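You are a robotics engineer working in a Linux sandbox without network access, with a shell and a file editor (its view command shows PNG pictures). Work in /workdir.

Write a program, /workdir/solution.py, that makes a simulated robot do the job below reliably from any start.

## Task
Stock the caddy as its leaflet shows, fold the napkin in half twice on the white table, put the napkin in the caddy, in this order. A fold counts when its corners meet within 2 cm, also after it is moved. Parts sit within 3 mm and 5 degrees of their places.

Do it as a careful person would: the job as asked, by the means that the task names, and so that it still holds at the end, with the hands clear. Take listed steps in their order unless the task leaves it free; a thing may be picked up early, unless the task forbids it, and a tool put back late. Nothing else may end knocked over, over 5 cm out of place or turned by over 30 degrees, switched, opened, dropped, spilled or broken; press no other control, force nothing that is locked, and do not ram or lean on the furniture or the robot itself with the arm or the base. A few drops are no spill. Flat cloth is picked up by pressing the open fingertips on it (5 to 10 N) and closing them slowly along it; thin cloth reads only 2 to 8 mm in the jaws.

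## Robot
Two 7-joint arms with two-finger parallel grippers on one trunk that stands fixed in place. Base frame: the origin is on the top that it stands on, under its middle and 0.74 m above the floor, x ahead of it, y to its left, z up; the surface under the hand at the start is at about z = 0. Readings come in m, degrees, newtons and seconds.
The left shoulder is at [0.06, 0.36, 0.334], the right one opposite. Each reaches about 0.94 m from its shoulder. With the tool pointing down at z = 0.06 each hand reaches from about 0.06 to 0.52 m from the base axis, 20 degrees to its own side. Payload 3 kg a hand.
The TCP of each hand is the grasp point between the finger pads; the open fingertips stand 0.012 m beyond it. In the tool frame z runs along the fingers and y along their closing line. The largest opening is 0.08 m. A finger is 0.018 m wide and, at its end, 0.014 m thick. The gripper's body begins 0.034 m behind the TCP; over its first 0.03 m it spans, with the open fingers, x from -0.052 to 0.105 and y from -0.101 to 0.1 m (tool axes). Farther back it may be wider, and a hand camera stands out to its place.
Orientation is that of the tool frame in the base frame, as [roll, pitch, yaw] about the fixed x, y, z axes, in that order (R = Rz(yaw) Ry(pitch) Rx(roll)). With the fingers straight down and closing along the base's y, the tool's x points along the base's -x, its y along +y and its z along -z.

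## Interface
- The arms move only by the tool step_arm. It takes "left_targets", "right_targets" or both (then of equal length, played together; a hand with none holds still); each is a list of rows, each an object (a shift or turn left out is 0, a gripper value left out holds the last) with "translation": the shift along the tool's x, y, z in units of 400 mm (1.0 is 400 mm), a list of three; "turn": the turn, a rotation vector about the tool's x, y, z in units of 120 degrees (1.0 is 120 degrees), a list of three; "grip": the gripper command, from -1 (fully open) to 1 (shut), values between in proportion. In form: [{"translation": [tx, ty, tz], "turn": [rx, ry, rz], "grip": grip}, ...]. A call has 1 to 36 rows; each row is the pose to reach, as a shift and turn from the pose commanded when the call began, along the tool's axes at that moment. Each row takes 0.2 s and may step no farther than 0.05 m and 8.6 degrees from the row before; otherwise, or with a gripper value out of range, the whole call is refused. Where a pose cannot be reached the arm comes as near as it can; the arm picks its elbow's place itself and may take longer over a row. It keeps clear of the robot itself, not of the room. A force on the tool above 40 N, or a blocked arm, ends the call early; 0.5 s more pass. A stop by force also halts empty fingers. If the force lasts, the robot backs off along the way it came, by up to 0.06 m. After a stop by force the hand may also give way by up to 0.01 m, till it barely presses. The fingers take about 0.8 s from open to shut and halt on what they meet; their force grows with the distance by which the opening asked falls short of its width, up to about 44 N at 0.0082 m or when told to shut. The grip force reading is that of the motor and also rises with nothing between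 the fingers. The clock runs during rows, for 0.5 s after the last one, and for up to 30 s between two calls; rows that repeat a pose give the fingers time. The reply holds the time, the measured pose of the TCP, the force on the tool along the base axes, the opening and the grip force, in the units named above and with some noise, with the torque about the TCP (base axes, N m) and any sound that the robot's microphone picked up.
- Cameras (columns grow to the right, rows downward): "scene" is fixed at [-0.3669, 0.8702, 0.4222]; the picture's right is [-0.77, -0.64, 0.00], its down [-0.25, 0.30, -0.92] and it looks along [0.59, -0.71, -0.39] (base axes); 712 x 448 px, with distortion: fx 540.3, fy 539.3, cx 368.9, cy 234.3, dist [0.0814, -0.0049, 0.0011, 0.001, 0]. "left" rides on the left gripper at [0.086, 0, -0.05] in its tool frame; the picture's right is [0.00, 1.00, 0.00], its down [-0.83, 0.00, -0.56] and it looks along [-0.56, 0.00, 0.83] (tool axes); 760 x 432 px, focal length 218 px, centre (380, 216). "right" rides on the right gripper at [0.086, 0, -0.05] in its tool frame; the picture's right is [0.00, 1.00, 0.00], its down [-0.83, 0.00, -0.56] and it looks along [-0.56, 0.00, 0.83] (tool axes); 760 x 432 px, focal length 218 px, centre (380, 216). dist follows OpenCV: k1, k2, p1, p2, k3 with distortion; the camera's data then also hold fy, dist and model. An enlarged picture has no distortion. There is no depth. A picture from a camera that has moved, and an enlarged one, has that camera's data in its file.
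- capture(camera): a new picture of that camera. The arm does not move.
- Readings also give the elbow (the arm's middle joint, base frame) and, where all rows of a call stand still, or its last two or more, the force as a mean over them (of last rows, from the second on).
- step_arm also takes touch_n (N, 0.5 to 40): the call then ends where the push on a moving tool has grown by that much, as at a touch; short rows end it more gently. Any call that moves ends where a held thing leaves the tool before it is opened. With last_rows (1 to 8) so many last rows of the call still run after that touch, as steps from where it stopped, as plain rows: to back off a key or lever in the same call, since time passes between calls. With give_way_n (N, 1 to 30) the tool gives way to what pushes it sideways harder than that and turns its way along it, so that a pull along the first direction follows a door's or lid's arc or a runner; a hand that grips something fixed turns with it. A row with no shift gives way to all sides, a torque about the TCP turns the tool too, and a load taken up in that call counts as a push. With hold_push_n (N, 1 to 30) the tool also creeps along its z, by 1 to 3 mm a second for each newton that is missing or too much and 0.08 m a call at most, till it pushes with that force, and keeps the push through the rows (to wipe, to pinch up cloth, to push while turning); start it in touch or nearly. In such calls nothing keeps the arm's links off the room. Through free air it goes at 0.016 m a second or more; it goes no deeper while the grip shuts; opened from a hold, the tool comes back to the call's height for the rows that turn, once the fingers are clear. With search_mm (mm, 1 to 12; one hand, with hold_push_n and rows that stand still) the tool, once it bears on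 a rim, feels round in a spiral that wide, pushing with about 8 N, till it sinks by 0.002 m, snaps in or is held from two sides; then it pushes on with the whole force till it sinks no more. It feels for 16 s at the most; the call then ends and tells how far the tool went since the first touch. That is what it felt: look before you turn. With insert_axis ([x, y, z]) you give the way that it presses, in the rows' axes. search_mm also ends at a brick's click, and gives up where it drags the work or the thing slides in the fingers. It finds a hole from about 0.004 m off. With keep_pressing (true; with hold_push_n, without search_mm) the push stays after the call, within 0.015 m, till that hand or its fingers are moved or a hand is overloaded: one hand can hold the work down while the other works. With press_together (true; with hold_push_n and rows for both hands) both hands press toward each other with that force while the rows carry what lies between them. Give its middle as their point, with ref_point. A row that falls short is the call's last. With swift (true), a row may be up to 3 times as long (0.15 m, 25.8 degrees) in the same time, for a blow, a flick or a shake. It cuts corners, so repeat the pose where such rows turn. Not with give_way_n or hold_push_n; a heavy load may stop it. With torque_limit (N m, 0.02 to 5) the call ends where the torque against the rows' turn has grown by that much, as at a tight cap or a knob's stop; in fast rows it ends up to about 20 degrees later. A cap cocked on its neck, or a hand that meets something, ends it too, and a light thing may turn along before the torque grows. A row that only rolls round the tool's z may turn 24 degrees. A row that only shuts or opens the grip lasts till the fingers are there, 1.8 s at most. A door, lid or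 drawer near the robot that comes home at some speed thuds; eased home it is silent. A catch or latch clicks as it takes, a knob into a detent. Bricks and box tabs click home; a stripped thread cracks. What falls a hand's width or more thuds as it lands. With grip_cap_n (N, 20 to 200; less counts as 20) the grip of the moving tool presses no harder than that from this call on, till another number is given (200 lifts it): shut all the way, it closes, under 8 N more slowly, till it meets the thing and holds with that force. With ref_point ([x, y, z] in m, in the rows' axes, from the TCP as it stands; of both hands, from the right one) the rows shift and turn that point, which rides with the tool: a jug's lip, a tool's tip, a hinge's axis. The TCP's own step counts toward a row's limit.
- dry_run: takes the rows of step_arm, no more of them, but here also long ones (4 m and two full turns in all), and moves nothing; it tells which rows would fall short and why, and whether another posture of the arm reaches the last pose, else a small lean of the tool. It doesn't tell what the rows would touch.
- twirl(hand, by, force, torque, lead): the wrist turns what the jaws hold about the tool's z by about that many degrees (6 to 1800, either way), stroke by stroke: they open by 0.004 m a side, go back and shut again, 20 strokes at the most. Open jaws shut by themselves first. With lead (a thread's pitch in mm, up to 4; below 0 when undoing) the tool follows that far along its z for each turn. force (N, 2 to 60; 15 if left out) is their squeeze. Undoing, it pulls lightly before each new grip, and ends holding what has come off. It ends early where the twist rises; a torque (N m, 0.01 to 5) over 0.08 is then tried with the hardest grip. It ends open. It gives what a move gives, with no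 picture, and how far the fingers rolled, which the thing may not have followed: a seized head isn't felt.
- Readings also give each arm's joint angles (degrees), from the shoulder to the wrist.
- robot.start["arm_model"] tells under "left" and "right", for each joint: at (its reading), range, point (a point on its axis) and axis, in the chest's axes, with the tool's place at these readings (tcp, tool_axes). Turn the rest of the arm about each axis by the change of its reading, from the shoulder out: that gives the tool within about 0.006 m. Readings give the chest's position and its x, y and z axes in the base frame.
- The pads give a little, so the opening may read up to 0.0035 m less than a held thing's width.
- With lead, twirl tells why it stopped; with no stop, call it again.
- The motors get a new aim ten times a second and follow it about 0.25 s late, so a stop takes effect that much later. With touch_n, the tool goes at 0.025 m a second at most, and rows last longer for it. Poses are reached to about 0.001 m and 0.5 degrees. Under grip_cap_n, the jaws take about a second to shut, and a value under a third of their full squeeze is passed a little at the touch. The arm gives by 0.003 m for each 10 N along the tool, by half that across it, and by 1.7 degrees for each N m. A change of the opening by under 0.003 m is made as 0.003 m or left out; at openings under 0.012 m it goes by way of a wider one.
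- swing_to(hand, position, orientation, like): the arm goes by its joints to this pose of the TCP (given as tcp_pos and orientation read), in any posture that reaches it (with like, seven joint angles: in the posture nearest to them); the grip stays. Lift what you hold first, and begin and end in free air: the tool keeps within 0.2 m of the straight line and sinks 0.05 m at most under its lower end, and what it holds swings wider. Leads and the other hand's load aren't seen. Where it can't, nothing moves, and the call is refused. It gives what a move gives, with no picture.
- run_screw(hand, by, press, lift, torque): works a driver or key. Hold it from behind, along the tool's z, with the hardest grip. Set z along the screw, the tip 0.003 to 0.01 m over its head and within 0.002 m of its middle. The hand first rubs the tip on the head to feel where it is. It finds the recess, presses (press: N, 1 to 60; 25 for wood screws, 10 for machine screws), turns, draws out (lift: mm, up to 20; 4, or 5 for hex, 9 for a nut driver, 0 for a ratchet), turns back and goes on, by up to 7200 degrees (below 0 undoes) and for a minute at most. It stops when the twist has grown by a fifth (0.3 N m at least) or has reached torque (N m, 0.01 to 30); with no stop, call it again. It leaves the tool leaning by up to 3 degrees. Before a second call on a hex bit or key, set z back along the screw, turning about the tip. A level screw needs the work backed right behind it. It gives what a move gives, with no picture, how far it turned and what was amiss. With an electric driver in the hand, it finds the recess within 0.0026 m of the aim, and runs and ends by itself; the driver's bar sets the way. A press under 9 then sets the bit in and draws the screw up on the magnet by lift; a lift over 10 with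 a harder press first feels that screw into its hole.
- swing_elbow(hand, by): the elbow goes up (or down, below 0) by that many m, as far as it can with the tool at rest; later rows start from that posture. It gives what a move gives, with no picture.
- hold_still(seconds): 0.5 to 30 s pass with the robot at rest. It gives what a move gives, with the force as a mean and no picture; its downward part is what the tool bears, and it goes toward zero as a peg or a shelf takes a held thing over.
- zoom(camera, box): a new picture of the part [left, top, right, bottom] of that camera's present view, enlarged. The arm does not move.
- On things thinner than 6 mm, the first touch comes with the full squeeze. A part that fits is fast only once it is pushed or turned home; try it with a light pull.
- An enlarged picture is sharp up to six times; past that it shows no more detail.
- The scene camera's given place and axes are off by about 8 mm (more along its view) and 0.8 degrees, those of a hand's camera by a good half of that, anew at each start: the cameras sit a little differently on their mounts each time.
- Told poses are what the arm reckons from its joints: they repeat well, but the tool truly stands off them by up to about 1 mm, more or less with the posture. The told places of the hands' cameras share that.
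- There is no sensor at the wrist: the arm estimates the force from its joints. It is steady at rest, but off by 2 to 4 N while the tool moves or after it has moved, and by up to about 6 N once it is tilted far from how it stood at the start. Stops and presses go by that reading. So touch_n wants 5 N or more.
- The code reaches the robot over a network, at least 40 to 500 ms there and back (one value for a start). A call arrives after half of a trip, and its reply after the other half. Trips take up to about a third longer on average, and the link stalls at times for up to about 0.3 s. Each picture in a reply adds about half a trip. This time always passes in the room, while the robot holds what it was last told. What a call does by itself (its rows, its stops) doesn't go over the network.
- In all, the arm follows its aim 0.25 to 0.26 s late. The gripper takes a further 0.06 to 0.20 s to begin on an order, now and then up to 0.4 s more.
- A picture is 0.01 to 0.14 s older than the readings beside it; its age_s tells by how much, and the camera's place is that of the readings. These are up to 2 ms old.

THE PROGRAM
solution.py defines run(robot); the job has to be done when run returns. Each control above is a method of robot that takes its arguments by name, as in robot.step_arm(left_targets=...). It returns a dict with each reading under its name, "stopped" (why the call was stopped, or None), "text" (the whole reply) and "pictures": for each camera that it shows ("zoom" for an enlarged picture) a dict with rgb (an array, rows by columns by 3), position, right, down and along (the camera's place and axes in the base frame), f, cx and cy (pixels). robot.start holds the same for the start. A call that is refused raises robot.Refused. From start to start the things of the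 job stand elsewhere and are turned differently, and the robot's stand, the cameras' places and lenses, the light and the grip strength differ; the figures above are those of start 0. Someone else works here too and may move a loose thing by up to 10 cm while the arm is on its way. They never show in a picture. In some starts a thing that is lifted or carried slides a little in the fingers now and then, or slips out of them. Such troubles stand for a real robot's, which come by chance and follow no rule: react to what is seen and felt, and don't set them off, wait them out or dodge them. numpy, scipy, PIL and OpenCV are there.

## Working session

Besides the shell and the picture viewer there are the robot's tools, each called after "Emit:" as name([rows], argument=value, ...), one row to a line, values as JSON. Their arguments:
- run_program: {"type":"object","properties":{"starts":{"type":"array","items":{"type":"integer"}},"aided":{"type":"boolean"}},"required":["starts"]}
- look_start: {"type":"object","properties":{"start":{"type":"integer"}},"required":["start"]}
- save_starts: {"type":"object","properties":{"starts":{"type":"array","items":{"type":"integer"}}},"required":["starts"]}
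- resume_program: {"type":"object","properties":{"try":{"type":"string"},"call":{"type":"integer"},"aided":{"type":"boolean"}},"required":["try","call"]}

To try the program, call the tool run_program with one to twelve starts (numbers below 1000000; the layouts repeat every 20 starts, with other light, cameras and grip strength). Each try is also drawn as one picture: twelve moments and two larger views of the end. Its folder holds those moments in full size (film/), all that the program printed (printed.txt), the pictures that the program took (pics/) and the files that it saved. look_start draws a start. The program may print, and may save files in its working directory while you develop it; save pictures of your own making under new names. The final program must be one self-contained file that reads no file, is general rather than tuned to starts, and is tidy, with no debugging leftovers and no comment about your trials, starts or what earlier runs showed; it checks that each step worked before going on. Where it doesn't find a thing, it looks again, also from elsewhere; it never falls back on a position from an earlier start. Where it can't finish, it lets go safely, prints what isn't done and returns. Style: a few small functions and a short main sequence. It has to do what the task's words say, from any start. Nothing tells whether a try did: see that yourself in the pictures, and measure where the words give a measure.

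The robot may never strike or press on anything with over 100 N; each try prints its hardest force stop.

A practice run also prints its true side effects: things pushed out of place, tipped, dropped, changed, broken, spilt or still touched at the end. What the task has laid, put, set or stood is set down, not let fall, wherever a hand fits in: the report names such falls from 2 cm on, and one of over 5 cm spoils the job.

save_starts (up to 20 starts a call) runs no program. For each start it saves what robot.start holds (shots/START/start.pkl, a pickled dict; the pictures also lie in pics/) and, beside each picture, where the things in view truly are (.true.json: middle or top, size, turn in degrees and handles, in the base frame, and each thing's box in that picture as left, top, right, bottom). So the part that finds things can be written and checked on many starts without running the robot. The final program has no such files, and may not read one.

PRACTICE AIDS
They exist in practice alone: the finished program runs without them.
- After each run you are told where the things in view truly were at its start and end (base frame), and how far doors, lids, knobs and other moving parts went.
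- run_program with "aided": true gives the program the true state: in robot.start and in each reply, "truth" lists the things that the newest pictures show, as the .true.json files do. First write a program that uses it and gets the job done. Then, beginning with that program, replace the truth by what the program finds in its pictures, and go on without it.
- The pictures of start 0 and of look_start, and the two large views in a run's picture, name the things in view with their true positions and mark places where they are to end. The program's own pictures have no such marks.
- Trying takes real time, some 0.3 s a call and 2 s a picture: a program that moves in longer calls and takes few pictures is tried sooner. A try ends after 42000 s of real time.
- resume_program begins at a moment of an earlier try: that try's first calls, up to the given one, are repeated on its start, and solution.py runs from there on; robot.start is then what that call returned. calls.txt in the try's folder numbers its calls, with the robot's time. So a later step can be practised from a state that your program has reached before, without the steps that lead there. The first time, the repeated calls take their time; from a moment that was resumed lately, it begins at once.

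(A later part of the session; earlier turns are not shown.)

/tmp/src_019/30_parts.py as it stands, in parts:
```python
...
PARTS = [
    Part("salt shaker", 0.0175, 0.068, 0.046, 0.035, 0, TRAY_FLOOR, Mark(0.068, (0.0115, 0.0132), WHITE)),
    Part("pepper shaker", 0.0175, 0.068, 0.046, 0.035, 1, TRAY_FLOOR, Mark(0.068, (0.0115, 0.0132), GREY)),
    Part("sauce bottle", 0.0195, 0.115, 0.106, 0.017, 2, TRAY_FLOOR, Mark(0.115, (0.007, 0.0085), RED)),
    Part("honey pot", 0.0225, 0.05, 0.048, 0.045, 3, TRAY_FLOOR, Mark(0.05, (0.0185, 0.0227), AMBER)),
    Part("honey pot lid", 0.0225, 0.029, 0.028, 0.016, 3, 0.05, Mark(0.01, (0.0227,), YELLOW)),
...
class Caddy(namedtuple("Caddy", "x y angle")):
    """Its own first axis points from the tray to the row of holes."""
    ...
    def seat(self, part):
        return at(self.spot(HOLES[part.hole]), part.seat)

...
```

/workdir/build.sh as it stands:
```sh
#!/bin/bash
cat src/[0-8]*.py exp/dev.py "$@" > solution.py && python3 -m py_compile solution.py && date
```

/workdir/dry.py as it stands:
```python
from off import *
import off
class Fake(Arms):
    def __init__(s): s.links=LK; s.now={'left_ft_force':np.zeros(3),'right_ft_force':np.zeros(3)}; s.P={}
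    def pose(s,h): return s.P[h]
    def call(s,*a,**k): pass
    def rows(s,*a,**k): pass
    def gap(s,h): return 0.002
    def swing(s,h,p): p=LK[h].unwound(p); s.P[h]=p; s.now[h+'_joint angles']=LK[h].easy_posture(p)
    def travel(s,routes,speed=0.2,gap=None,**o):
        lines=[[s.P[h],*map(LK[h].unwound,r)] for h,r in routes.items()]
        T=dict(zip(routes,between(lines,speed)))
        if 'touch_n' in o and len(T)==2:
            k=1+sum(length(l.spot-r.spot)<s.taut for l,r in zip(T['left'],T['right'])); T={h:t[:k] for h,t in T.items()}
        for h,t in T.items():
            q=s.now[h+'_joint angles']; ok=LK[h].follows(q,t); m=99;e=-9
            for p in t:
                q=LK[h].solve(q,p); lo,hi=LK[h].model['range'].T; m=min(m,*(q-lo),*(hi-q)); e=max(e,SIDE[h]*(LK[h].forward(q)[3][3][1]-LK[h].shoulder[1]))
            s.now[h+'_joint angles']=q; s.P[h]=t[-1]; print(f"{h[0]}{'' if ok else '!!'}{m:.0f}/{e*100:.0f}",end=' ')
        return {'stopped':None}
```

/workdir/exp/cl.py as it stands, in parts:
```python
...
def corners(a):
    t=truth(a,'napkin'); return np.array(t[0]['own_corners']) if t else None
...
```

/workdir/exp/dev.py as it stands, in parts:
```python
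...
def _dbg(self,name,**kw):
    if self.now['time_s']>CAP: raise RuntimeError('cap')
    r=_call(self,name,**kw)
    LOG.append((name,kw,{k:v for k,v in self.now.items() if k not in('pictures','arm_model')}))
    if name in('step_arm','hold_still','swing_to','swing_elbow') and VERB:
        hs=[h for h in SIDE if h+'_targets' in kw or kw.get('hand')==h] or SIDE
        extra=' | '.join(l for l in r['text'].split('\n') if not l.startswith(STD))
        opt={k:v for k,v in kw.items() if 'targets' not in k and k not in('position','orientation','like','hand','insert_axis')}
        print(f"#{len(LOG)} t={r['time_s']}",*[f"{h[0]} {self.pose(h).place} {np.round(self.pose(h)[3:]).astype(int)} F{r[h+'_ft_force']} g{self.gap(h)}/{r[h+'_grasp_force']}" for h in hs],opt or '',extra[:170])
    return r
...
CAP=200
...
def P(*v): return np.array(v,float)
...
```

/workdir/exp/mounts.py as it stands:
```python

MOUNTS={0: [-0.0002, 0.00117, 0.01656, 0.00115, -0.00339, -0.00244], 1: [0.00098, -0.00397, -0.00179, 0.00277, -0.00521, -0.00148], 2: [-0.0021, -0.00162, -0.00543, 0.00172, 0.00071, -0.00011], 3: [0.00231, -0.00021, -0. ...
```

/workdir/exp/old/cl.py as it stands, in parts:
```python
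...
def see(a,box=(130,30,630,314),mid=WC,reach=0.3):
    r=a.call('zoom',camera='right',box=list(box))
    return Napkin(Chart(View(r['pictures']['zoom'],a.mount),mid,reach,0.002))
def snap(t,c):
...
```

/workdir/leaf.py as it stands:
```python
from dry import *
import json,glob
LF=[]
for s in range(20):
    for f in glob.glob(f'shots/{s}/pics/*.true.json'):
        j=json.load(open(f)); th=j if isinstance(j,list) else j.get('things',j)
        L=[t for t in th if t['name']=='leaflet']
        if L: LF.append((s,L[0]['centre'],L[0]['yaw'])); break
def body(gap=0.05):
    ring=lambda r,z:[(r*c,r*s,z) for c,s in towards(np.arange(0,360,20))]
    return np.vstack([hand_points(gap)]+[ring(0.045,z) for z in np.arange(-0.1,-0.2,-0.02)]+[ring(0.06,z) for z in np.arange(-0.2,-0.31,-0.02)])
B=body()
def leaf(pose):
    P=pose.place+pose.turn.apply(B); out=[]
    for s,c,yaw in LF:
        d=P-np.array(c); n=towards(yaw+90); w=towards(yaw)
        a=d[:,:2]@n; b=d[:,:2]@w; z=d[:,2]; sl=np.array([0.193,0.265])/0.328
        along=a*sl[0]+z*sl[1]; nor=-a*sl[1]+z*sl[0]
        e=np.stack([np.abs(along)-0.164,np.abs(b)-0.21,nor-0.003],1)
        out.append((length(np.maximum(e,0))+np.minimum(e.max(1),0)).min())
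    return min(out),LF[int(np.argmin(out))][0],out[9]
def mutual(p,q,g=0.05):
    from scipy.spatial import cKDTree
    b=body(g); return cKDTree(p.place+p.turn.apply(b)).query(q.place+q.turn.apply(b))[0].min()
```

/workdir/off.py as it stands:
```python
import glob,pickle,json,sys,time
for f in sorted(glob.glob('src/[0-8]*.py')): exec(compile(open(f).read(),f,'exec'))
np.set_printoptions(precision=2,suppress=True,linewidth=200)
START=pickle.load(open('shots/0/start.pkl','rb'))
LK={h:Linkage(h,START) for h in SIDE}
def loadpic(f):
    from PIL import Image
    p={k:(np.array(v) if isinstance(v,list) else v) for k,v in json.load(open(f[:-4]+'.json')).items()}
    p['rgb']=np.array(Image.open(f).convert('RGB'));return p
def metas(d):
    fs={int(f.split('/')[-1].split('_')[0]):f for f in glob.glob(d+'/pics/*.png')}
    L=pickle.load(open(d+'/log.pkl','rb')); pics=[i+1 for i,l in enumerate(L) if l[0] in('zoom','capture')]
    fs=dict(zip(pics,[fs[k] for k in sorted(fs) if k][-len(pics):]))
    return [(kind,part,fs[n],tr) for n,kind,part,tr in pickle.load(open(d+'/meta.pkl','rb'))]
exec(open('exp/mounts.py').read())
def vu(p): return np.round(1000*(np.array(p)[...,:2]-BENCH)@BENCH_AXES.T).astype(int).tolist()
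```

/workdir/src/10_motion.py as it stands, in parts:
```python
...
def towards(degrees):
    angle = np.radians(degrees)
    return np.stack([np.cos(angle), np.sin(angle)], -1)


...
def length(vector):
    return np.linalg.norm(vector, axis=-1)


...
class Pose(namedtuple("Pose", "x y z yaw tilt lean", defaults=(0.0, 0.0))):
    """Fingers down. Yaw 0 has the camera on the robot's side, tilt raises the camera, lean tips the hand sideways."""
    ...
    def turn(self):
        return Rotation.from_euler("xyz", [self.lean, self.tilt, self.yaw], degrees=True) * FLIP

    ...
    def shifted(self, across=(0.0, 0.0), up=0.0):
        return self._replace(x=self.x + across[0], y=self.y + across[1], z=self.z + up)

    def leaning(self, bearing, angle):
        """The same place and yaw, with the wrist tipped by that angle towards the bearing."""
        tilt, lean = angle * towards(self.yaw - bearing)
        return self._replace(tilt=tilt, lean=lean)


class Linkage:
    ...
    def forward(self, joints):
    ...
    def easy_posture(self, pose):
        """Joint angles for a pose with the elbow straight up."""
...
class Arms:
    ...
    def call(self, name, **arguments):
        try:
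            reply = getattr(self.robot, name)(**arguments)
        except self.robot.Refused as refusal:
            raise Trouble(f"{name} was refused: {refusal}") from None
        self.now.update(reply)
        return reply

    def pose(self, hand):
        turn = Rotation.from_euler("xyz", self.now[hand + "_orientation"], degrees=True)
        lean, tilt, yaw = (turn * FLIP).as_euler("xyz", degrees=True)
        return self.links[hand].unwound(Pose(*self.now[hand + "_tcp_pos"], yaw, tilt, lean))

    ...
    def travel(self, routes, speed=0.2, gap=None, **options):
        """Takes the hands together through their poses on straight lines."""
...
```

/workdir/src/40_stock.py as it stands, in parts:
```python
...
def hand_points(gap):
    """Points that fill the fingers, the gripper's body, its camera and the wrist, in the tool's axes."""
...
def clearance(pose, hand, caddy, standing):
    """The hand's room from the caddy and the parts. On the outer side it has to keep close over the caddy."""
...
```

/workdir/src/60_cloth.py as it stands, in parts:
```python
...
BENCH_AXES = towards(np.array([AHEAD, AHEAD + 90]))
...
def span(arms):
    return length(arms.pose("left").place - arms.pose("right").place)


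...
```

View /workdir/view/m.jpg

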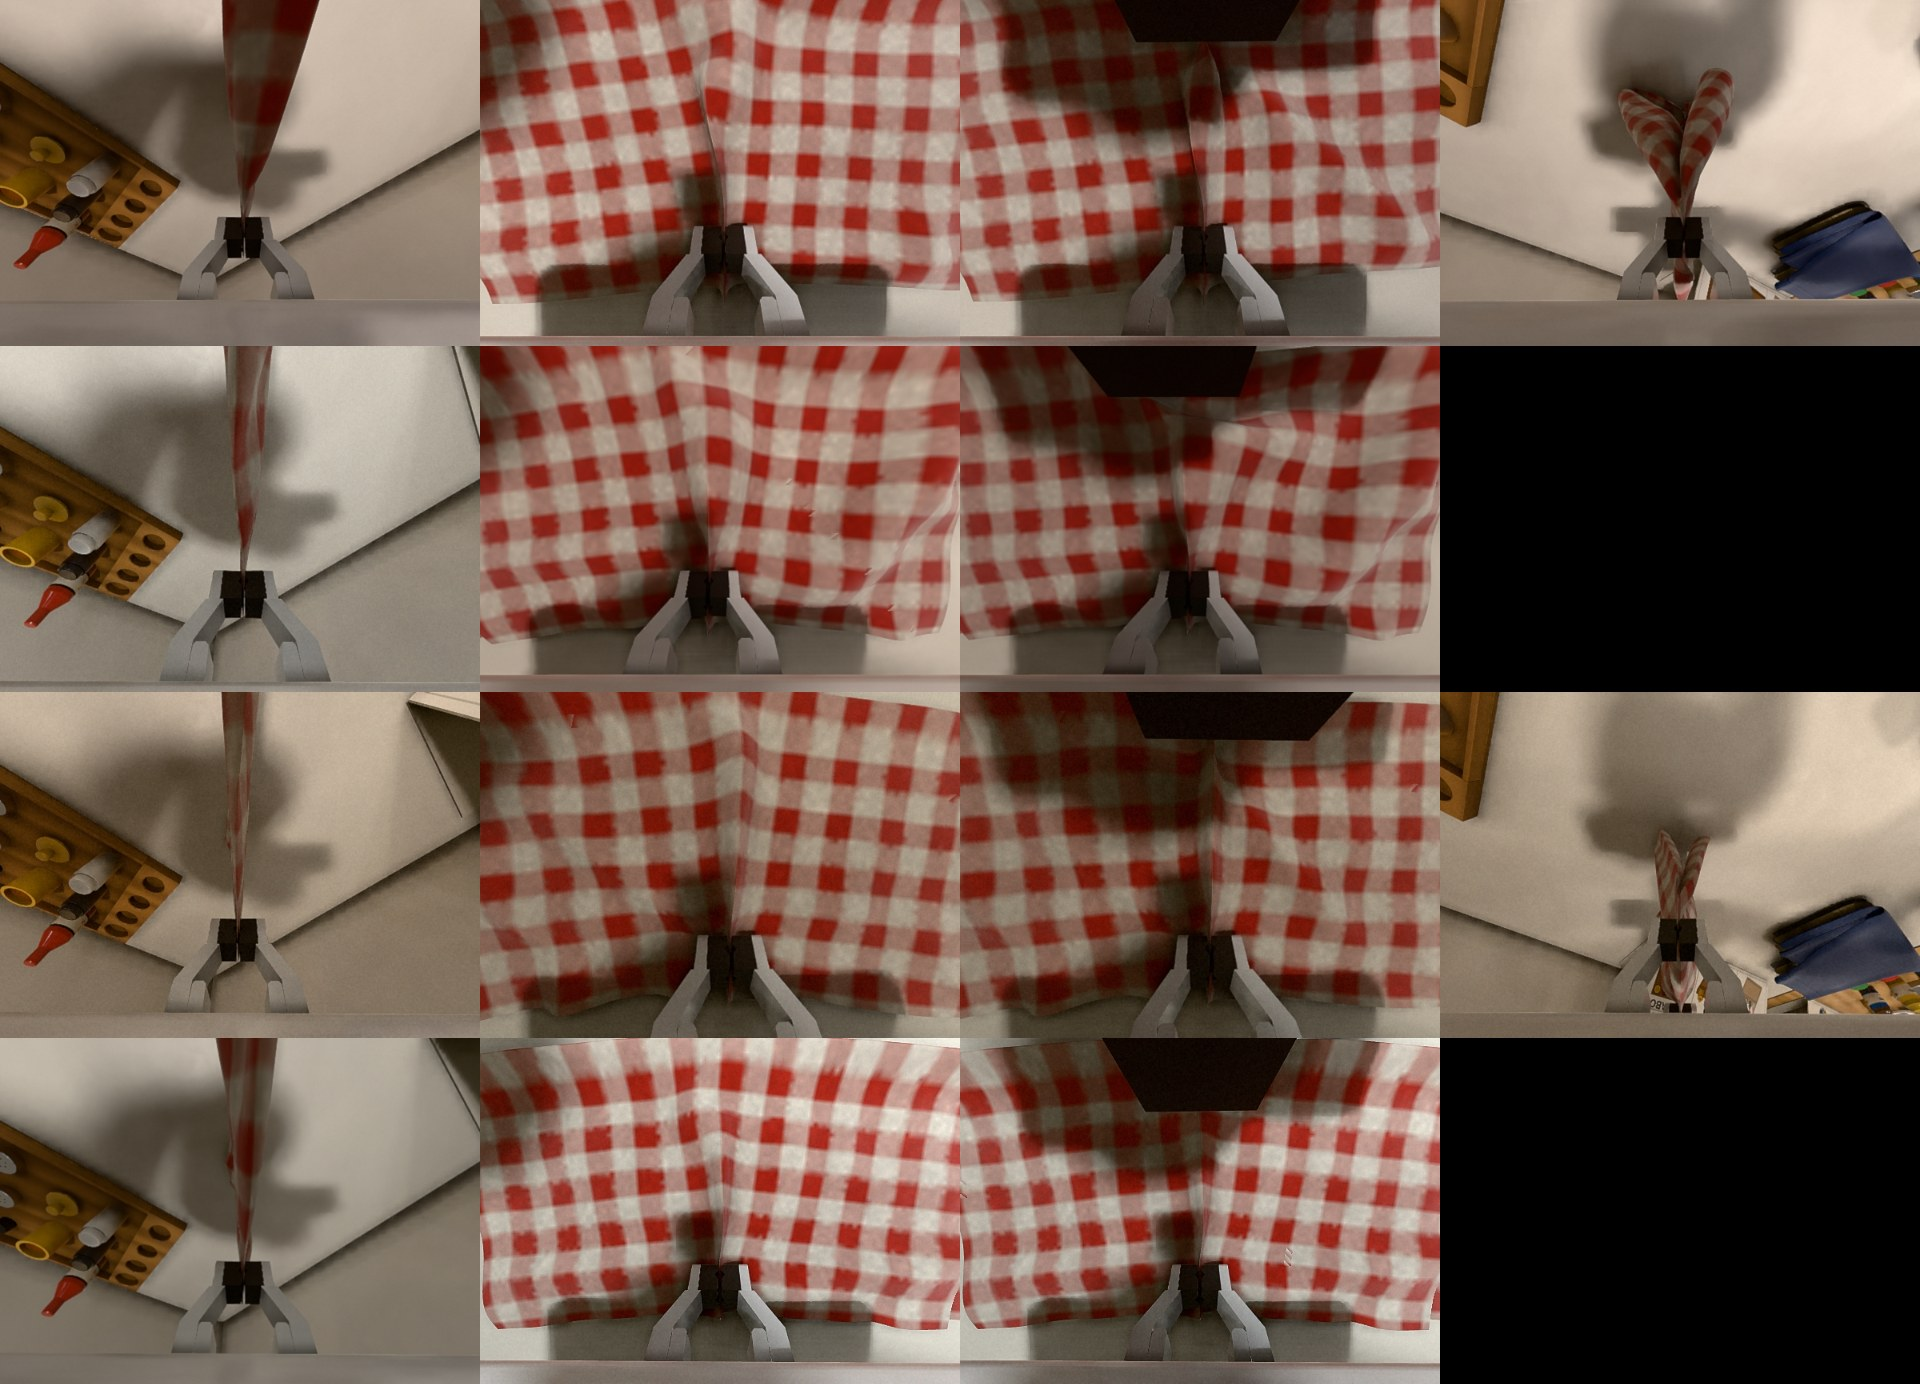

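```bash
cd /workdir; python3 - <<EOF
from off import *
print(LK['right'].model['range'])
n=0
for d in sorted(glob.glob('runs/0*')):
    try: L=pickle.load(open(d+'/log.pkl','rb'))
    except Exception: continue
    for i,l in enumerate(L):
        try: nm,k,r=l
        except Exception: continue
        if isinstance(r,dict) and r.get('stopped') and 'force' in r['stopped'] and 'touch_n' not in k:
            h='right' if 'right_targets' in k else 'left'; b=L[i-1][2]
            print(d[5:],i,h[0],k.get('hold_push_n'),'q4',b[h+'_joint angles'][3],r[h+'_joint angles'][3],'d',np.round(1000*(np.array(r[h+'_tcp_pos'])-b[h+'_tcp_pos'])),'z',r[h+'_tcp_pos'][2],'F',r[h+'_ft_force'],'gap',r[h+'_finger_gap'],'dt',round(r['time_s']-b['time_s'],1),r['stopped'][:(260 if n<2 else 50)]); n+=1
EOF
```

```text
[[-164.  164.]
 [ -99.   99.]
 [-164.  164.]
 [   6.  174.]
 [-164.  164.]
 [ -33.  179.]
 [-209.  119.]]
004_start6 9 r None q4 165.2 165.5 d [-1. -1.  1.] z 0.0151 F [-0.6, -1.0, 0.7] gap 0.0226 dt 1.1 stopped in row 2 (right hand): the force on the tool passed its limit at 58 N (the readings are from after the stop); the commanded pose is now the measured one
005_start0 5 r 7 q4 166.3 166.0 d [ 0. -0. -5.] z 0.0144 F [-0.2, -0.1, 0.4] gap 0.02 dt 1.8 stopped in row 6 (right hand): the force on the tool passed its limit at 63 N (the readings are from after the stop); the commanded pose is now the measured one
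005_start1 5 r 7 q4 166.3 166.2 d [ 0. -0. -4.] z 0.0147 F [-0.2, 0.2, 0.9] gap 0.0201 dt 1.9 stopped in row 6 (right hand): the force on the to
005_start3 5 r 7 q4 164.9 164.5 d [ 1. -0. -5.] z 0.0139 F [-1.9, -1.5, 1.7] gap 0.0094 dt 2.3 stopped in row 7 (right hand): the force on the to
005_start5 5 r 7 q4 166.5 166.3 d [-0. -0. -5.] z 0.0149 F [-0.9, 0.3, 0.9] gap 0.0094 dt 2.4 stopped in row 7 (right hand): the force on the to
007_start2 88 r None q4 164.1 161.3 d [  1.  -1. -34.] z 0.0341 F [1.0, 1.5, -0.1] gap 0.04 dt 2.4 stopped in row 3 (right hand): the force on the to
009_start2 30 r 6 q4 156.0 155.5 d [ 1. -0. -4.] z 0.0137 F [-0.6, -0.3, 5.0] gap 0.0241 dt 2.9 stopped in row 8 (right hand): the force on the to
010_start3 6 r 9 q4 161.6 161.2 d [ 1.  1. -6.] z 0.0134 F [-1.3, -1.1, 0.9] gap 0.0161 dt 2.2 stopped in row 6 (right hand): the force on the to
011_start2 6 r 9 q4 163.8 163.3 d [ 1. -0. -5.] z 0.0138 F [-0.5, 0.4, 1.9] gap 0.013 dt 2.4 stopped in row 7 (right hand): the force on the to
017_start0 140 r 8 q4 164.9 164.5 d [ 1.  1. -5.] z 0.0144 F [0.9, 1.8, 1.0] gap 0.0409 dt 1.6 stopped in row 6 (right hand): the force on the to
017_start0 141 r 8 q4 164.5 164.5 d [0. 0. 0.] z 0.0148 F [-0.8, -0.4, 1.4] gap 0.0338 dt 1.8 stopped in row 3 (right hand): the force on the to
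017_start0 142 r 8 q4 164.5 164.4 d [ 0.  0. -1.] z 0.014 F [-1.9, 0.4, 4.5] gap 0.0299 dt 1.0 stopped in row 2 (right hand): the force on the to
017_start0 143 r 8 q4 164.4 164.4 d [1. 0. 1.] z 0.0145 F [-0.1, 0.1, 1.5] gap 0.0257 dt 1.1 stopped in row 2 (right hand): the force on the to
017_start1 56 r 8 q4 153.8 153.4 d [ 0.  0. -4.] z 0.0145 F [-0.5, 0.4, -1.1] gap 0.0318 dt 1.8 stopped in row 6 (right hand): the force on the to
017_start1 100 r 8 q4 164.9 164.7 d [ 0. -0. -4.] z 0.015 F [1.1, 1.4, 2.1] gap 0.045 dt 1.5 stopped in row 5 (right hand): the force on the to
017_start1 101 r 8 q4 164.7 164.6 d [0. 1. 0.] z 0.0151 F [1.1, -0.1, 1.2] gap 0.0372 dt 1.9 stopped in row 3 (right hand): the force on the to
017_start1 102 r 8 q4 164.6 164.5 d [1. 0. 0.] z 0.0151 F [0.3, 0.9, 0.7] gap 0.0321 dt 1.4 stopped in row 2 (right hand): the force on the to
017_start1 103 r 8 q4 164.5 164.2 d [ 1.  1. -1.] z 0.0145 F [-0.3, -1.2, 1.2] gap 0.0204 dt 1.8 stopped in row 4 (right hand): the force on the to
017_start1 113 r 8 q4 165.1 165.0 d [ 0.  0. -2.] z 0.0163 F [-0.6, -1.9, 2.0] gap 0.0453 dt 1.6 stopped in row 5 (right hand): the force on the to
017_start1 114 r 8 q4 165.0 165.2 d [1. 1. 0.] z 0.0167 F [0.5, 0.3, -0.3] gap 0.0378 dt 1.3 stopped in row 3 (right hand): the force on the to
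017_start1 115 r 8 q4 165.2 165.0 d [ 1.  1. -1.] z 0.0159 F [-0.6, 1.7, 6.0] gap 0.0297 dt 1.4 stopped in row 3 (right hand): the force on the to
017_start1 116 r 8 q4 165.0 164.9 d [1. 1. 0.] z 0.016 F [0.0, 1.2, 5.2] gap 0.018 dt 1.9 stopped in row 4 (right hand): the force on the to
017_start2 36 r 8 q4 165.9 165.6 d [ 1.  0. -5.] z 0.0141 F [-0.2, 2.5, 1.0] gap 0.0446 dt 1.9 stopped in row 5 (right hand): the force on the to
017_start2 37 r 8 q4 165.6 165.5 d [0. 0. 0.] z 0.0145 F [0.6, 1.9, 1.8] gap 0.0407 dt 1.4 stopped in row 2 (right hand): the force on the to
017_start2 38 r 8 q4 165.5 165.5 d [0. 0. 0.] z 0.0145 F [-1.5, 0.7, 2.7] gap 0.0328 dt 1.7 stopped in row 3 (right hand): the force on the to
017_start2 39 r 8 q4 165.5 165.3 d [ 1.  1. -1.] z 0.0139 F [0.5, 0.6, 5.3] gap 0.0245 dt 2.0 stopped in row 3 (right hand): the force on the to
017_start2 81 r 8 q4 158.9 158.6 d [-0.  0. -5.] z 0.014 F [-2.5, 0.9, 3.4] gap 0.0137 dt 3.7 stopped in row 14 (right hand): the force on the t
017_start2 156 r 8 q4 155.7 155.6 d [ 0.  0. -5.] z 0.0138 F [-3.2, 1.3, 6.0] gap 0.031 dt 3.3 stopped in row 9 (right hand): the force on the to
017_start2 157 r 8 q4 155.6 155.6 d [1. 1. 0.] z 0.0138 F [2.0, 0.5, 5.2] gap 0.0022 dt 4.6 stopped in row 10 (right hand): the force on the t
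017_start2 211 r 8 q4 157.2 156.7 d [ 1.  0. -5.] z 0.0138 F [0.4, 1.4, 0.2] gap 0.0018 dt 5.2 stopped in row 18 (right hand): the force on the t
017_start2 212 r 8 q4 156.7 156.7 d [0. 0. 0.] z 0.0141 F [0.4, 0.0, 0.5] gap 0.0018 dt 1.8 stopped in row 2 (right hand): the force on the to
017_start2 213 r 8 q4 156.7 156.6 d [ 1.  1. -1.] z 0.0135 F [-1.7, -0.9, 21.4] gap 0.0018 dt 1.9 stopped in row 2 (right hand): the force on the to
017_start2 214 r 8 q4 156.6 156.5 d [0. 0. 0.] z 0.0135 F [-0.4, 2.0, 7.7] gap 0.0018 dt 2.1 stopped in row 2 (right hand): the force on the to
017_start3 25 r 8 q4 160.2 160.0 d [-0.  0. -5.] z 0.0143 F [-0.9, -0.4, 2.6] gap 0.0271 dt 3.8 stopped in row 11 (right hand): the force on the t
017_start3 26 r 8 q4 160.0 160.0 d [0. 1. 1.] z 0.0149 F [-0.3, -0.6, 1.1] gap 0.0 dt 3.0 stopped in row 8 (right hand): the force on the to
017_start3 101 r 8 q4 162.5 162.3 d [ 1. -1. -3.] z 0.0164 F [-1.4, -1.3, 1.6] gap 0.0446 dt 1.7 stopped in row 5 (right hand): the force on the to
017_start3 102 r 8 q4 162.3 162.3 d [0. 0. 0.] z 0.0164 F [-1.8, -1.8, 1.4] gap 0.0377 dt 1.6 stopped in row 3 (right hand): the force on the to
017_start3 103 r 8 q4 162.3 162.2 d [ 0.  0. -1.] z 0.0158 F [-0.9, -2.9, 0.3] gap 0.0338 dt 1.4 stopped in row 2 (right hand): the force on the to
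017_start3 104 r 8 q4 162.2 162.1 d [1. 0. 0.] z 0.0161 F [-2.3, -0.5, 1.4] gap 0.0297 dt 2.0 stopped in row 2 (right hand): the force on the to
017_start3 105 r None q4 162.1 166.1 d [ 43. -23. 177.] z 0.1932 F [-1.4, -1.7, -1.0] gap 0.0297 dt 2.9 stopped in row 8 (right hand): the force on the to
017_start4 79 r 8 q4 161.3 160.7 d [ 1.  0. -4.] z 0.0141 F [1.0, -2.1, 4.1] gap 0.0298 dt 3.0 stopped in row 9 (right hand): the force on the to
017_start4 80 r 8 q4 160.7 160.7 d [0. 0. 1.] z 0.0146 F [0.5, -1.9, 2.2] gap 0.0221 dt 1.4 stopped in row 4 (right hand): the force on the to
017_start4 81 r 8 q4 160.7 160.7 d [-0.  1.  1.] z 0.0154 F [0.8, -1.4, 2.9] gap 0.0019 dt 6.3 stopped in row 7 (right hand): the force on the to
017_start5 35 r 8 q4 160.6 160.5 d [ 1.  0. -2.] z 0.0166 F [0.5, -0.6, 1.3] gap 0.045 dt 1.5 stopped in row 5 (right hand): the force on the to
017_start5 36 r 8 q4 160.5 160.4 d [ 1.  0. -1.] z 0.0152 F [-0.9, -0.2, 5.0] gap 0.0331 dt 1.5 stopped in row 4 (right hand): the force on the to
017_start5 37 r 8 q4 160.4 160.5 d [ 1. -0.  1.] z 0.0162 F [0.5, -1.0, 1.6] gap 0.0272 dt 1.4 stopped in row 2 (right hand): the force on the to
017_start5 38 r 8 q4 160.5 160.5 d [0. 0. 0.] z 0.0162 F [1.8, 1.1, 1.8] gap 0.025 dt 1.3 stopped in row 2 (right hand): the force on the to
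017_start5 48 r 8 q4 164.3 163.8 d [ 0.  1. -4.] z 0.0139 F [0.6, -0.4, 8.0] gap 0.0452 dt 1.5 stopped in row 5 (right hand): the force on the to
017_start5 49 r 8 q4 163.8 163.6 d [ 1.  1. -0.] z 0.0138 F [-0.5, -2.4, 10.5] gap 0.0362 dt 1.5 stopped in row 3 (right hand): the force on the to
017_start5 50 r 8 q4 163.6 163.9 d [-0. -0.  1.] z 0.0149 F [-0.2, -0.9, 2.1] gap 0.0234 dt 2.2 stopped in row 4 (right hand): the force on the to
017_start5 51 r 8 q4 163.9 163.6 d [ 1.  1. -1.] z 0.014 F [0.3, -0.3, 4.3] gap 0.0103 dt 2.8 stopped in row 5 (right hand): the force on the to
017_start6 56 r 8 q4 165.2 164.8 d [ 1. -0. -5.] z 0.0137 F [1.8, 0.3, 1.6] gap 0.0408 dt 1.8 stopped in row 6 (right hand): the force on the to
017_start6 57 r 8 q4 164.8 164.8 d [0. 0. 1.] z 0.0146 F [0.6, -1.0, 1.6] gap 0.0368 dt 1.7 stopped in row 2 (right hand): the force on the to
017_start6 58 r 8 q4 164.8 164.6 d [ 1.  1. -0.] z 0.0145 F [-0.6, 0.0, 1.8] gap 0.0329 dt 1.2 stopped in row 2 (right hand): the force on the to
017_start6 59 r 8 q4 164.6 164.5 d [0. 0. 0.] z 0.0146 F [0.0, 0.2, 1.7] gap 0.0289 dt 0.9 stopped in row 2 (right hand): the force on the to
017_start6 126 r 8 q4 163.0 162.5 d [-0. -0. -4.] z 0.0152 F [-0.2, 1.2, 2.1] gap 0.0273 dt 2.6 stopped in row 10 (right hand): the force on the t
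017_start6 127 r 8 q4 162.5 162.4 d [0. 0. 0.] z 0.0156 F [1.3, -0.5, 3.0] gap 0.0163 dt 1.8 stopped in row 4 (right hand): the force on the to
017_start6 128 r 8 q4 162.4 162.3 d [ 0.  1. -1.] z 0.0143 F [2.5, -1.4, 6.5] gap 0.0039 dt 2.2 stopped in row 4 (right hand): the force on the to
017_start6 174 l 8 q4 158.3 157.9 d [ 0. -0. -5.] z 0.0139 F [1.7, -2.2, 6.1] gap 0.0451 dt 1.4 stopped in row 4 (left hand): the force on the too
017_start6 175 l 8 q4 157.9 157.9 d [ 0. -0.  0.] z 0.014 F [-1.3, -1.3, 2.5] gap 0.0242 dt 2.5 stopped in row 7 (left hand): the force on the too
017_start6 176 l 8 q4 157.9 157.9 d [ 0. -0.  0.] z 0.014 F [0.7, -1.0, 1.0] gap 0.0055 dt 2.5 stopped in row 6 (left hand): the force on the too
017_start6 177 l 8 q4 157.9 157.8 d [-0. -0.  0.] z 0.0141 F [-1.0, -0.2, 0.2] gap 0.0018 dt 1.2 stopped in row 2 (left hand): the force on the too
017_start6 195 r 8 q4 164.4 164.2 d [ 0.  0. -4.] z 0.0147 F [0.8, -0.2, 0.8] gap 0.0346 dt 2.2 stopped in row 8 (right hand): the force on the to
017_start6 196 r 8 q4 164.2 164.2 d [ 0. -0. -1.] z 0.0139 F [0.6, -0.1, 1.3] gap 0.0305 dt 1.1 stopped in row 2 (right hand): the force on the to
017_start6 197 r 8 q4 164.2 164.1 d [1. 1. 0.] z 0.0143 F [0.2, 0.1, 1.0] gap 0.0227 dt 1.5 stopped in row 3 (right hand): the force on the to
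017_start6 198 r 8 q4 164.1 164.0 d [1. 1. 1.] z 0.0149 F [0.7, -0.3, 1.3] gap 0.0146 dt 1.5 stopped in row 3 (right hand): the force on the to
017_start6 208 r 8 q4 162.8 162.7 d [-0.  0. -3.] z 0.0154 F [-0.9, 0.0, 3.4] gap 0.0376 dt 2.1 stopped in row 7 (right hand): the force on the to
017_start6 209 r 8 q4 162.7 162.9 d [0. 0. 1.] z 0.0165 F [-0.6, 0.6, 0.9] gap 0.0306 dt 1.4 stopped in row 3 (right hand): the force on the to
017_start6 210 r 8 q4 162.9 162.7 d [ 0.  1. -1.] z 0.0154 F [-0.7, 0.0, 2.2] gap 0.0266 dt 1.0 stopped in row 2 (right hand): the force on the to
017_start6 211 r 8 q4 162.7 162.6 d [0. 1. 1.] z 0.0163 F [-0.7, 0.1, 1.9] gap 0.0216 dt 1.4 stopped in row 2 (right hand): the force on the to
019_start5 30 r None q4 148.0 149.6 d [ 1.  0. 52.] z 0.1043 F [-1.0, 0.8, -0.6] gap 0.0799 dt 1.2 stopped in row 2 (left hand): the force on the too
019_start6 36 r None q4 119.0 134.5 d [ -37.  154. -121.] z 0.1701 F [0.3, -1.0, 0.3] gap 0.08 dt 3.0 stopped in row 9 (right hand): the force on the to
020_start6 31 r None q4 141.8 141.1 d [ -2.   3. -15.] z 0.0414 F [2.6, -0.3, 0.8] gap 0.048 dt 0.9 stopped in row 1 (left hand): the force on the too
023_start9 7 r 8 q4 158.4 157.9 d [ 1.  1. -4.] z 0.0152 F [-1.6, 1.6, 7.1] gap 0.0719 dt 2.1 stopped in row 7 (right hand): the force on the to
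025_start9 21 r 5 q4 152.7 152.3 d [ 25. -30.  -5.] z 0.0124 F [-0.1, 0.8, 0.4] gap 0.0132 dt 3.9 stopped in row 17 (right hand): the force on the t
025_start9 31 r 5 q4 159.2 157.3 d [ 8.  6. -4.] z 0.0126 F [-0.9, 1.7, 0.6] gap 0.0125 dt 2.6 stopped in row 10 (right hand): the force on the t
028_start9 16 r None q4 147.3 148.2 d [-14.  11.   1.] z 0.0153 F [-2.1, 0.4, 2.0] gap 0.0141 dt 1.7 stopped in row 3 (right hand): the force on the to
031_start9 7 r 14 q4 153.8 153.3 d [ 0.  1. -5.] z 0.0143 F [-1.8, 0.6, 6.9] gap 0.0392 dt 3.6 stopped in row 13 (right hand): the force on the t
```

```bash
cd /workdir; python3 - <<EOF
from off import *
lat={}
for d in sorted(glob.glob('runs/0[1-3]*')):
    try: L=pickle.load(open(d+'/log.pkl','rb'))
    except Exception: continue
    s=int(d.split('start')[1])
    for i,l in enumerate(L[1:],1):
        if l[0] in('zoom','capture'): lat.setdefault(s,[]).append(l[2]['time_s']-L[i-1][2]['time_s'])
print({s:round(float(np.median(v)),2) for s,v in sorted(lat.items())})
EOF
python3 - <<EOF
from leaf import *
from scipy.spatial import cKDTree
def armpts(h,p):
    q=LK[h].easy_posture(p); P=LK[h].forward(q)[3]
    return q,np.vstack([np.linspace(P[i],P[i+1],20) for i in range(0,6)]+[np.linspace(P[6],p.place+p.turn.apply([0,0,-0.1]),10)])
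cad=Caddy(0.357,-0.52,0); st={p:cad.seat(p) for p in PARTS}
H=hand_points(0.049)
print('ref collision',cKDTree(armpts('left',Pose(.19,-.13,.2,-50))[1]).query(armpts('right',Pose(.39,-.32,.23,-50))[1])[0].min(), cKDTree(armpts('left',Pose(0.479,-0.25,0.459,-50).leaning(130,21))[1]).query(armpts('right',Pose(0.5,-0.45,0.27,0))[1])[0].min())
for phi in (55,65,75,85):
  for az in (15,22,30):
    sh=np.array([0.06,-0.36]); r=sh+0.425*towards(az); al,le=towards(phi+np.array([0,90]))
    R=Pose(*r,0.015,phi); L=Pose(*(r+0.124*al),0.018,phi,33)
    qR,a=armpts('right',R); qL,b=armpts('left',L)
    c=r-0.015*al
    out=[]
    for back,z in ((0,0.022),(-0.05,0.04),(0.17,0.17),(0.27,0.2)):
        R1=Pose(*(c+back*al-0.15*le),z,phi-90); L1=Pose(*(c+back*al+0.15*le),z,phi-90)
        out.append('arm %.2f leaf %.3f cad %.3f'%(cKDTree(armpts('left',L1)[1]).query(armpts('right',R1)[1])[0].min(),min(leaf(R1)[0],leaf(L1)[0]),clearance(R1,H,cad,st)))
    print(phi,az,r,'q4 %.0f'%qR[3],'leaf %.3f'%leaf(L)[0],'arm %.2f'%cKDTree(a[:-10]).query(b[:-10])[0].min(),'hemcorner',(r+0.145*al-0.165*le),'|',' | '.join(out))
EOF
```

```text
{0: 0.0, 1: 0.0, 2: 0.0, 3: 0.0, 4: 0.0, 5: 0.0, 6: 0.0, 7: 0.0, 8: 0.0, 9: 0.0, 10: 0.0, 11: 0.0, 12: 0.0, 13: 0.0, 14: 0.0, 20: 0.0, 21: 0.0, 22: 0.0, 23: 0.0, 24: 0.0, 25: 0.0, 26: 0.0, 27: 0.0, 28: 0.0, 29: 0.0, 30: 0.0, 31: 0.0, 32: 0.0, 33: 0.0, 40: 0.0, 41: 0.0}
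ref collision 0.2630678116691305 0.224089342972003
55 15 [ 0.47 -0.25] q4 148 leaf -0.013 arm 0.18 hemcorner [ 0.69 -0.23] | arm 0.26 leaf 0.137 cad 0.013 | arm 0.25 leaf 0.190 cad -0.005 | arm 0.27 leaf 0.073 cad 0.159 | arm 0.28 leaf -0.008 cad 0.212
55 22 [ 0.45 -0.2 ] q4 148 leaf -0.007 arm 0.18 hemcorner [ 0.67 -0.18] | arm 0.26 leaf 0.128 cad 0.034 | arm 0.26 leaf 0.174 cad -0.005 | arm 0.28 leaf 0.024 cad 0.182 | arm 0.28 leaf -0.023 cad 0.222
55 30 [ 0.43 -0.15] q4 148 leaf -0.015 arm 0.18 hemcorner [ 0.65 -0.12] | arm 0.27 leaf 0.109 cad 0.054 | arm 0.27 leaf 0.157 cad 0.028 | arm 0.28 leaf -0.017 cad 0.193 | arm 0.29 leaf -0.048 cad 0.275
65 15 [ 0.47 -0.25] q4 148 leaf 0.009 arm 0.18 hemcorner [ 0.68 -0.19] | arm 0.25 leaf 0.160 cad 0.034 | arm 0.25 leaf 0.210 cad 0.018 | arm 0.26 leaf 0.034 cad 0.173 | arm 0.26 leaf -0.024 cad 0.213
65 22 [ 0.45 -0.2 ] q4 148 leaf -0.007 arm 0.18 hemcorner [ 0.66 -0.14] | arm 0.26 leaf 0.136 cad 0.034 | arm 0.25 leaf 0.183 cad 0.016 | arm 0.27 leaf -0.010 cad 0.182 | arm 0.27 leaf -0.042 cad 0.263
65 30 [ 0.43 -0.15] q4 148 leaf -0.023 arm 0.18 hemcorner [ 0.64 -0.09] | arm 0.26 leaf 0.084 cad 0.071 | arm 0.26 leaf 0.135 cad 0.052 | arm 0.28 leaf -0.028 cad 0.225 | arm 0.28 leaf -0.036 cad 0.316
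75 15 [ 0.47 -0.25] q4 148 leaf 0.023 arm 0.18 hemcorner [ 0.67 -0.15] | arm 0.24 leaf 0.160 cad 0.047 | arm 0.24 leaf 0.209 cad 0.048 | arm 0.25 leaf 0.003 cad 0.182 | arm 0.25 leaf -0.030 cad 0.252
75 22 [ 0.45 -0.2 ] q4 148 leaf -0.005 arm 0.18 hemcorner [ 0.65 -0.1 ] | arm 0.25 leaf 0.111 cad 0.051 | arm 0.24 leaf 0.161 cad 0.046 | arm 0.25 leaf -0.025 cad 0.205 | arm 0.26 leaf -0.026 cad 0.301
75 30 [ 0.43 -0.15] q4 148 leaf -0.022 arm 0.18 hemcorner [ 0.62 -0.05] | arm 0.25 leaf 0.062 cad 0.094 | arm 0.25 leaf 0.114 cad 0.052 | arm 0.26 leaf -0.004 cad 0.258 | arm 0.27 leaf -0.004 cad 0.355
85 15 [ 0.47 -0.25] q4 148 leaf 0.026 arm 0.18 hemcorner [ 0.65 -0.12] | arm 0.23 leaf 0.137 cad 0.071 | arm 0.23 leaf 0.187 cad 0.063 | arm 0.23 leaf -0.007 cad 0.188 | arm 0.24 leaf -0.006 cad 0.288
85 22 [ 0.45 -0.2 ] q4 148 leaf -0.007 arm 0.18 hemcorner [ 0.63 -0.07] | arm 0.24 leaf 0.088 cad 0.072 | arm 0.23 leaf 0.139 cad 0.052 | arm 0.24 leaf -0.000 cad 0.237 | arm 0.25 leaf 0.006 cad 0.337
85 30 [ 0.43 -0.15] q4 148 leaf -0.005 arm 0.18 hemcorner [ 0.61 -0.02] | arm 0.25 leaf 0.038 cad 0.121 | arm 0.24 leaf 0.089 cad 0.073 | arm 0.25 leaf 0.017 cad 0.291 | arm 0.26 leaf 0.032 cad 0.390
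```

```bash
cd /workdir; python3 - <<EOF
from off import *
for s in (4,5,8):
    d=f'runs/035_start{s}'; L=pickle.load(open(d+'/log.pkl','rb'))
    x=[l[2]['time_s']-L[i-1][2]['time_s']-0.5-0.2*len(l[1].get('left_targets') or l[1].get('right_targets')) for i,l in enumerate(L) if i and l[0]=='step_arm' and L[i-1][0]=='step_arm']
    print(s,np.percentile(x,[10,30,50]),[(m[0],m[1],L[m[0]-1][2]['time_s']) for m in pickle.load(open(d+'/meta.pkl','rb')) if m[1] in('hang1','fold1')])
EOF
grep -n "capture" -B3 -A1 runs/035_start8/calls.txt | cut -c1-120 | head -8; cat exp/v.py | head -20; cat show.py; tail -c 1200 runs/035_start8/printed.txt | grep -v "^[. ]*$"; grep real runs/035_start*/printed.txt
```

```text
4 [-0.   0.1  0.1] [(49, 'hang1', 110.8), (55, 'fold1', 121.5)]
5 [0.1 0.2 0.2] [(73, 'hang1', 172.4), (79, 'fold1', 183.4)]
8 [0.2 0.2 0.3] [(63, 'hang1', 151.3), (69, 'fold1', 163.1)]
60-60 146.9 s step_arm
61-61 149.0 s step_arm
62-62 151.3 s step_arm
63:63 151.6 s capture
64-64 155.4 s step_arm
--
73-73 170.5 s step_arm
74-74 174.5 s step_arm
def main(a):
    q=start2(a); a.swing('right',ASIDE['right']); c0=corners(a)
    bearing = heading(q[2:].sum(0) - q[:2].sum(0)) - 90; way=towards(bearing); u=towards(bearing+90)
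    def rep(tag,r):
        c=shot(a,tag,'left'); print('  S',tag,a.gap('left'),a.pose('left').z,a.now['left_ft_force'][2],np.round(1000*(c-c0)[:,:2]@u),np.round(1000*length(c-a.pose('left').place)),np.round(1000*c[:,2]),(r['stopped'] or '')[:80]); return c
    w,push=0.049,14
    L=Pose(*(c0[:,:2].mean(0)+0.02*way),0.022,bearing,33); dn=L.turn.inv().apply(-UP).tolist()
    a.swing('left',L.height(0.13))
    a.move('left',L.height(0.05),gap=w); a.move('left',L)
    r=a.grip(['left'],[w]*6+list(np.linspace(w,w-0.036,11)[1:]),hold_push_n=push,insert_axis=dn)
    g1=a.gap('left'); r=a.grip(['left'],[g1]*2+[g1/2,0],rises=0.0015+0.0003*push); rep('shut',r)
    rep('up',a.move('left',L.height(0.08),speed=0.1))
    rep('up',a.move('left',L.height(0.2),speed=0.1))
from sq import *
def show(ds,sc=0.7):
  ims=[]
  for d in ds:
    for k,p,f,tr in metas(d):
        if k in('fold2','carry','nudge'):
            c=Chart(View(loadpic(f),np.array(MOUNTS[9])),(0.4,-0.12),0.17,0.004,0.00091); im=np.ascontiguousarray(c.rgb.astype(np.uint8))
            for i,q in enumerate([t for t in tr if t['name']=='napkin'][0]['own_corners']): cv2.circle(im,px(c,q),3,(0,0,255),-1)
        elif k=='fold1': continue
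        else: im=cv2.resize(loadpic(f)['rgb'][0:376,192:568],(376,376),interpolation=cv2.INTER_CUBIC)
        cv2.putText(im,d[5:8]+' '+k,(3,20),0,0.7,(0,255,0),2); ims.append(im)
  sheet(ims,6 if len(ims)>10 else 5,scale=sc)
runs/035_start1/printed.txt:real 902.9878633022308 02:37:22
runs/035_start10/printed.txt:real 1376.3218343257904 02:45:16
runs/035_start4/printed.txt:real 1144.5284404754639 02:41:21
runs/035_start5/printed.txt:real 2208.381203651428 02:59:08
runs/035_start8/printed.txt:real 1515.0563089847565 02:47:35
runs/035_start9/printed.txt:real 1493.2559189796448 02:47:13
```

```bash
cd /workdir; sed -n 49p runs/035_start4/calls.txt; cat > exp/v.py <<EOF
def main(a):
    global CAP; CAP=400; a.mount=np.array(MOUNTS[4])
    L0,R0=a.pose('left'),a.pose('right'); D=span(a); u=BENCH_AXES[1]; v=BENCH_AXES[0]
    def rep(tag):
        a.call('capture',camera='right'); c=corners(a); l,r=a.pose('left').place,a.pose('right').place; e=(l-r)/length(l-r); m=(l+r)/2
        s=1000*(c-m)@e
        print(tag,'delta %.0f %.0f'%(s[3]-s[0],s[2]-s[1]),'s',s.round(),'v',(1000*(c-m)[:,:2]@v).round(),'z',(1000*c[:,2]).round(),a.now['time_s'],a.now['pictures']['right'].get('age_s'))
    def rock(deg,dv=0,up=0,**k):
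        c,s=towards(deg)*D/2; z=abs(s)+up
        return a.travel({'left':[L0.shifted((c-D/2)*u+dv*v,z+s)._replace(tilt=deg)],'right':[R0.shifted((D/2-c)*u+dv*v,z-s)._replace(tilt=deg)]},**k)
    rep('start'); a.call('hold_still',seconds=2); rep('waited')
    rock(0,0.16,0.01,speed=0.245)
    for i in range(8): rep('swing')
    a.call('hold_still',seconds=0.5); rep('after')
    rock(15,0.08); rep('+15'); rock(0,0.08); rep('0')
    rock(-15,0.08); rep('-15'); rock(0,0.08); rep('0')
    a.travel({'left':[a.pose('left').shifted(0.02*u)],'right':[a.pose('right').shifted(-0.02*u)]},speed=0.02,touch_n=5); print(D,span(a)); rep('taut')
    a.call('zoom',camera='scene',box=[250,120,450,260])
EOF
./build.sh exp/mounts.py exp/cl.py exp/v.py
```

```text
49 110.9 s capture
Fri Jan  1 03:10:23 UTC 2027
```

Emit:
resume_program(try="035_start4", call=49, aided=true)

```text
start 4: the program ran to its end; ended at 124 s after 25 calls; force stops 0; side effects: tc napkin is still touched; picture: runs/036_start4/film.png
truly, at the start (base frame, m): white salt shaker middle [0.402, -0.447, 0.04], turned 90.0 degrees; black pepper shaker middle [0.402, -0.52, 0.04], turned 90.0 degrees; hot sauce bottle middle [0.402, -0.593, 0.064], turned -90.0 degrees; honey pot middle [0.328, -0.56, 0.031], turned 90.0 degrees; honey pot lid middle [0.328, -0.48, 0.021], turned 90.0 degrees; steel shaker cap middle [0.254, -0.447, 0.014], turned 90.0 degrees; steel shaker cap middle [0.254, -0.52, 0.014], turned 90.0 degrees; black sauce cap middle [0.254, -0.593, 0.015], turned 90.0 degrees; napkin middle [0.411, -0.239, 0.024], its own corners [[0.364, -0.354, 0.004], [0.411, -0.261, 0.001], [0.502, -0.132, 0.001], [0.342, -0.228, 0.006]], 22% lying open; white table top [0.365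, -0.085, 0.0], turned -90.0 degrees; caddy top [0.328, -0.52, 0.006], turned -90.0 degrees; wooden table caddy middle [0.357, -0.52, 0.011], turned -90.0 degrees; leaflet middle [0.649, 0.197, 0.133], turned -92.0 degrees
truly, at the end (base frame, m): white salt shaker middle [0.401, -0.446, 0.04], turned 96.0 degrees; black pepper shaker middle [0.402, -0.52, 0.04], turned 90.0 degrees; hot sauce bottle middle [0.402, -0.593, 0.064], turned -90.0 degrees; honey pot middle [0.328, -0.56, 0.031], turned 90.0 degrees; honey pot lid middle [0.328, -0.48, 0.021], turned 90.0 degrees; steel shaker cap middle [0.254, -0.447, 0.014], turned 90.0 degrees; steel shaker cap middle [0.254, -0.52, 0.014], turned 90.0 degrees; black sauce cap middle [0.254, -0.593, 0.015], turned 90.0 degrees; napkin middle [0.476, -0.079, 0.112], its own corners [[0.572, -0.215, 0.03], [0.377, 0.03, 0.04], [0.373, 0.049, 0.04], [0.575, -0.196, 0.032]], 10% lying open; caddy top [0.328, -0.52, 0.006], turned -90.0 degrees; leaflet middle [0.649, 0.197, 0.133], turned -92.0 degrees; folded beige shorts middle [0.346, 0.325, 0.024], turned -89.0 degrees; blue shorts middle [0.334, 0.352, 0.04], its own corners (two of the hem, then the upper outer ends) [[0.391, 0.168, 0.034], [0.407, 0.186, 0.042], [0.487, 0.3, 0.033], [0.487, 0.289, 0.042]], the middle of its top edge [0.495, 0.48, 0.048], 33% lying open; folded grey shorts middle [0.338, 0.322, 0.008], turned -91.0 degrees; wooden table caddy middle [0.357, -0.52, 0.011], turned -90.0 degrees
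```

```bash
cd /workdir; grep -v "^[. ]*$" runs/036*/printed.txt | cut -c1-200; ls runs/036*/pics | tail -2
```

```text
start delta 14 12 s [-163.  157.  169. -149.] v [ -8. -25.   3.  16.] z [29. 47. 42. 32.] 110.9 0.037
waited delta 12 18 s [-162.  151.  168. -150.] v [-15.  -5.   2.  -0.] z [30. 40. 41. 31.] 113.6 0.027
swing delta 12 16 s [-162.  151.  167. -149.] v [-0. -1.  6. 13.] z [39. 49. 50. 42.] 115.1 0.039
swing delta 13 18 s [-162.  152.  170. -149.] v [ -4. -15.  -6.  12.] z [38. 50. 51. 41.] 115.1 0.048
swing delta 14 20 s [-162.  149.  169. -149.] v [-23. -16. -11.  -5.] z [41. 50. 51. 41.] 115.1 0.048
swing delta 12 19 s [-160.  150.  169. -149.] v [-36. -11.  -6. -15.] z [43. 50. 51. 42.] 115.1 0.038
swing delta 11 19 s [-159.  152.  170. -148.] v [-34.  -5.   4. -20.] z [43. 50. 51. 43.] 115.1 0.048
swing delta 12 17 s [-160.  153.  170. -149.] v [-17.  -3.   5.  -6.] z [40. 50. 51. 41.] 115.1 0.048
swing delta 12 17 s [-162.  152.  168. -149.] v [ 1. -6.  0. 12.] z [38. 49. 51. 41.] 115.1 0.034
swing delta 13 18 s [-162.  150.  167. -149.] v [  1. -10.  -5.  16.] z [39. 49. 50. 42.] 115.1 0.034
after delta 13 18 s [-162.  151.  168. -149.] v [-11.  -8.  -1.   3.] z [39. 49. 51. 41.] 117.0 0.043
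+15 delta 12 17 s [-163.  140.  157. -151.] v [-7. -6. -4.  6.] z [ 30. 118. 121.  35.] 118.4 0.034
0 delta 12 15 s [-161.  150.  165. -150.] v [-24.  -9.  -3.  -5.] z [31. 40. 40. 31.] 119.7 0.036
-15 delta 12 15 s [-160.  156.  172. -148.] v [-19.  -7.   4.   3.] z [114.  43.  40. 112.] 120.7 0.028
0 delta 12 15 s [-162.  149.  164. -150.] v [-15.  -8.  -2.   2.] z [29. 40. 41. 31.] 122.2 0.023
0.2858449404834726 0.2954150639354736
taut delta 13 18 s [-162.  151.  169. -149.] v [-10.  -4.   3.   1.] z [30. 40. 40. 32.] 123.6 0.044
real 136.3478090763092 03:27:05
095_zoom.json
095_zoom.png
```

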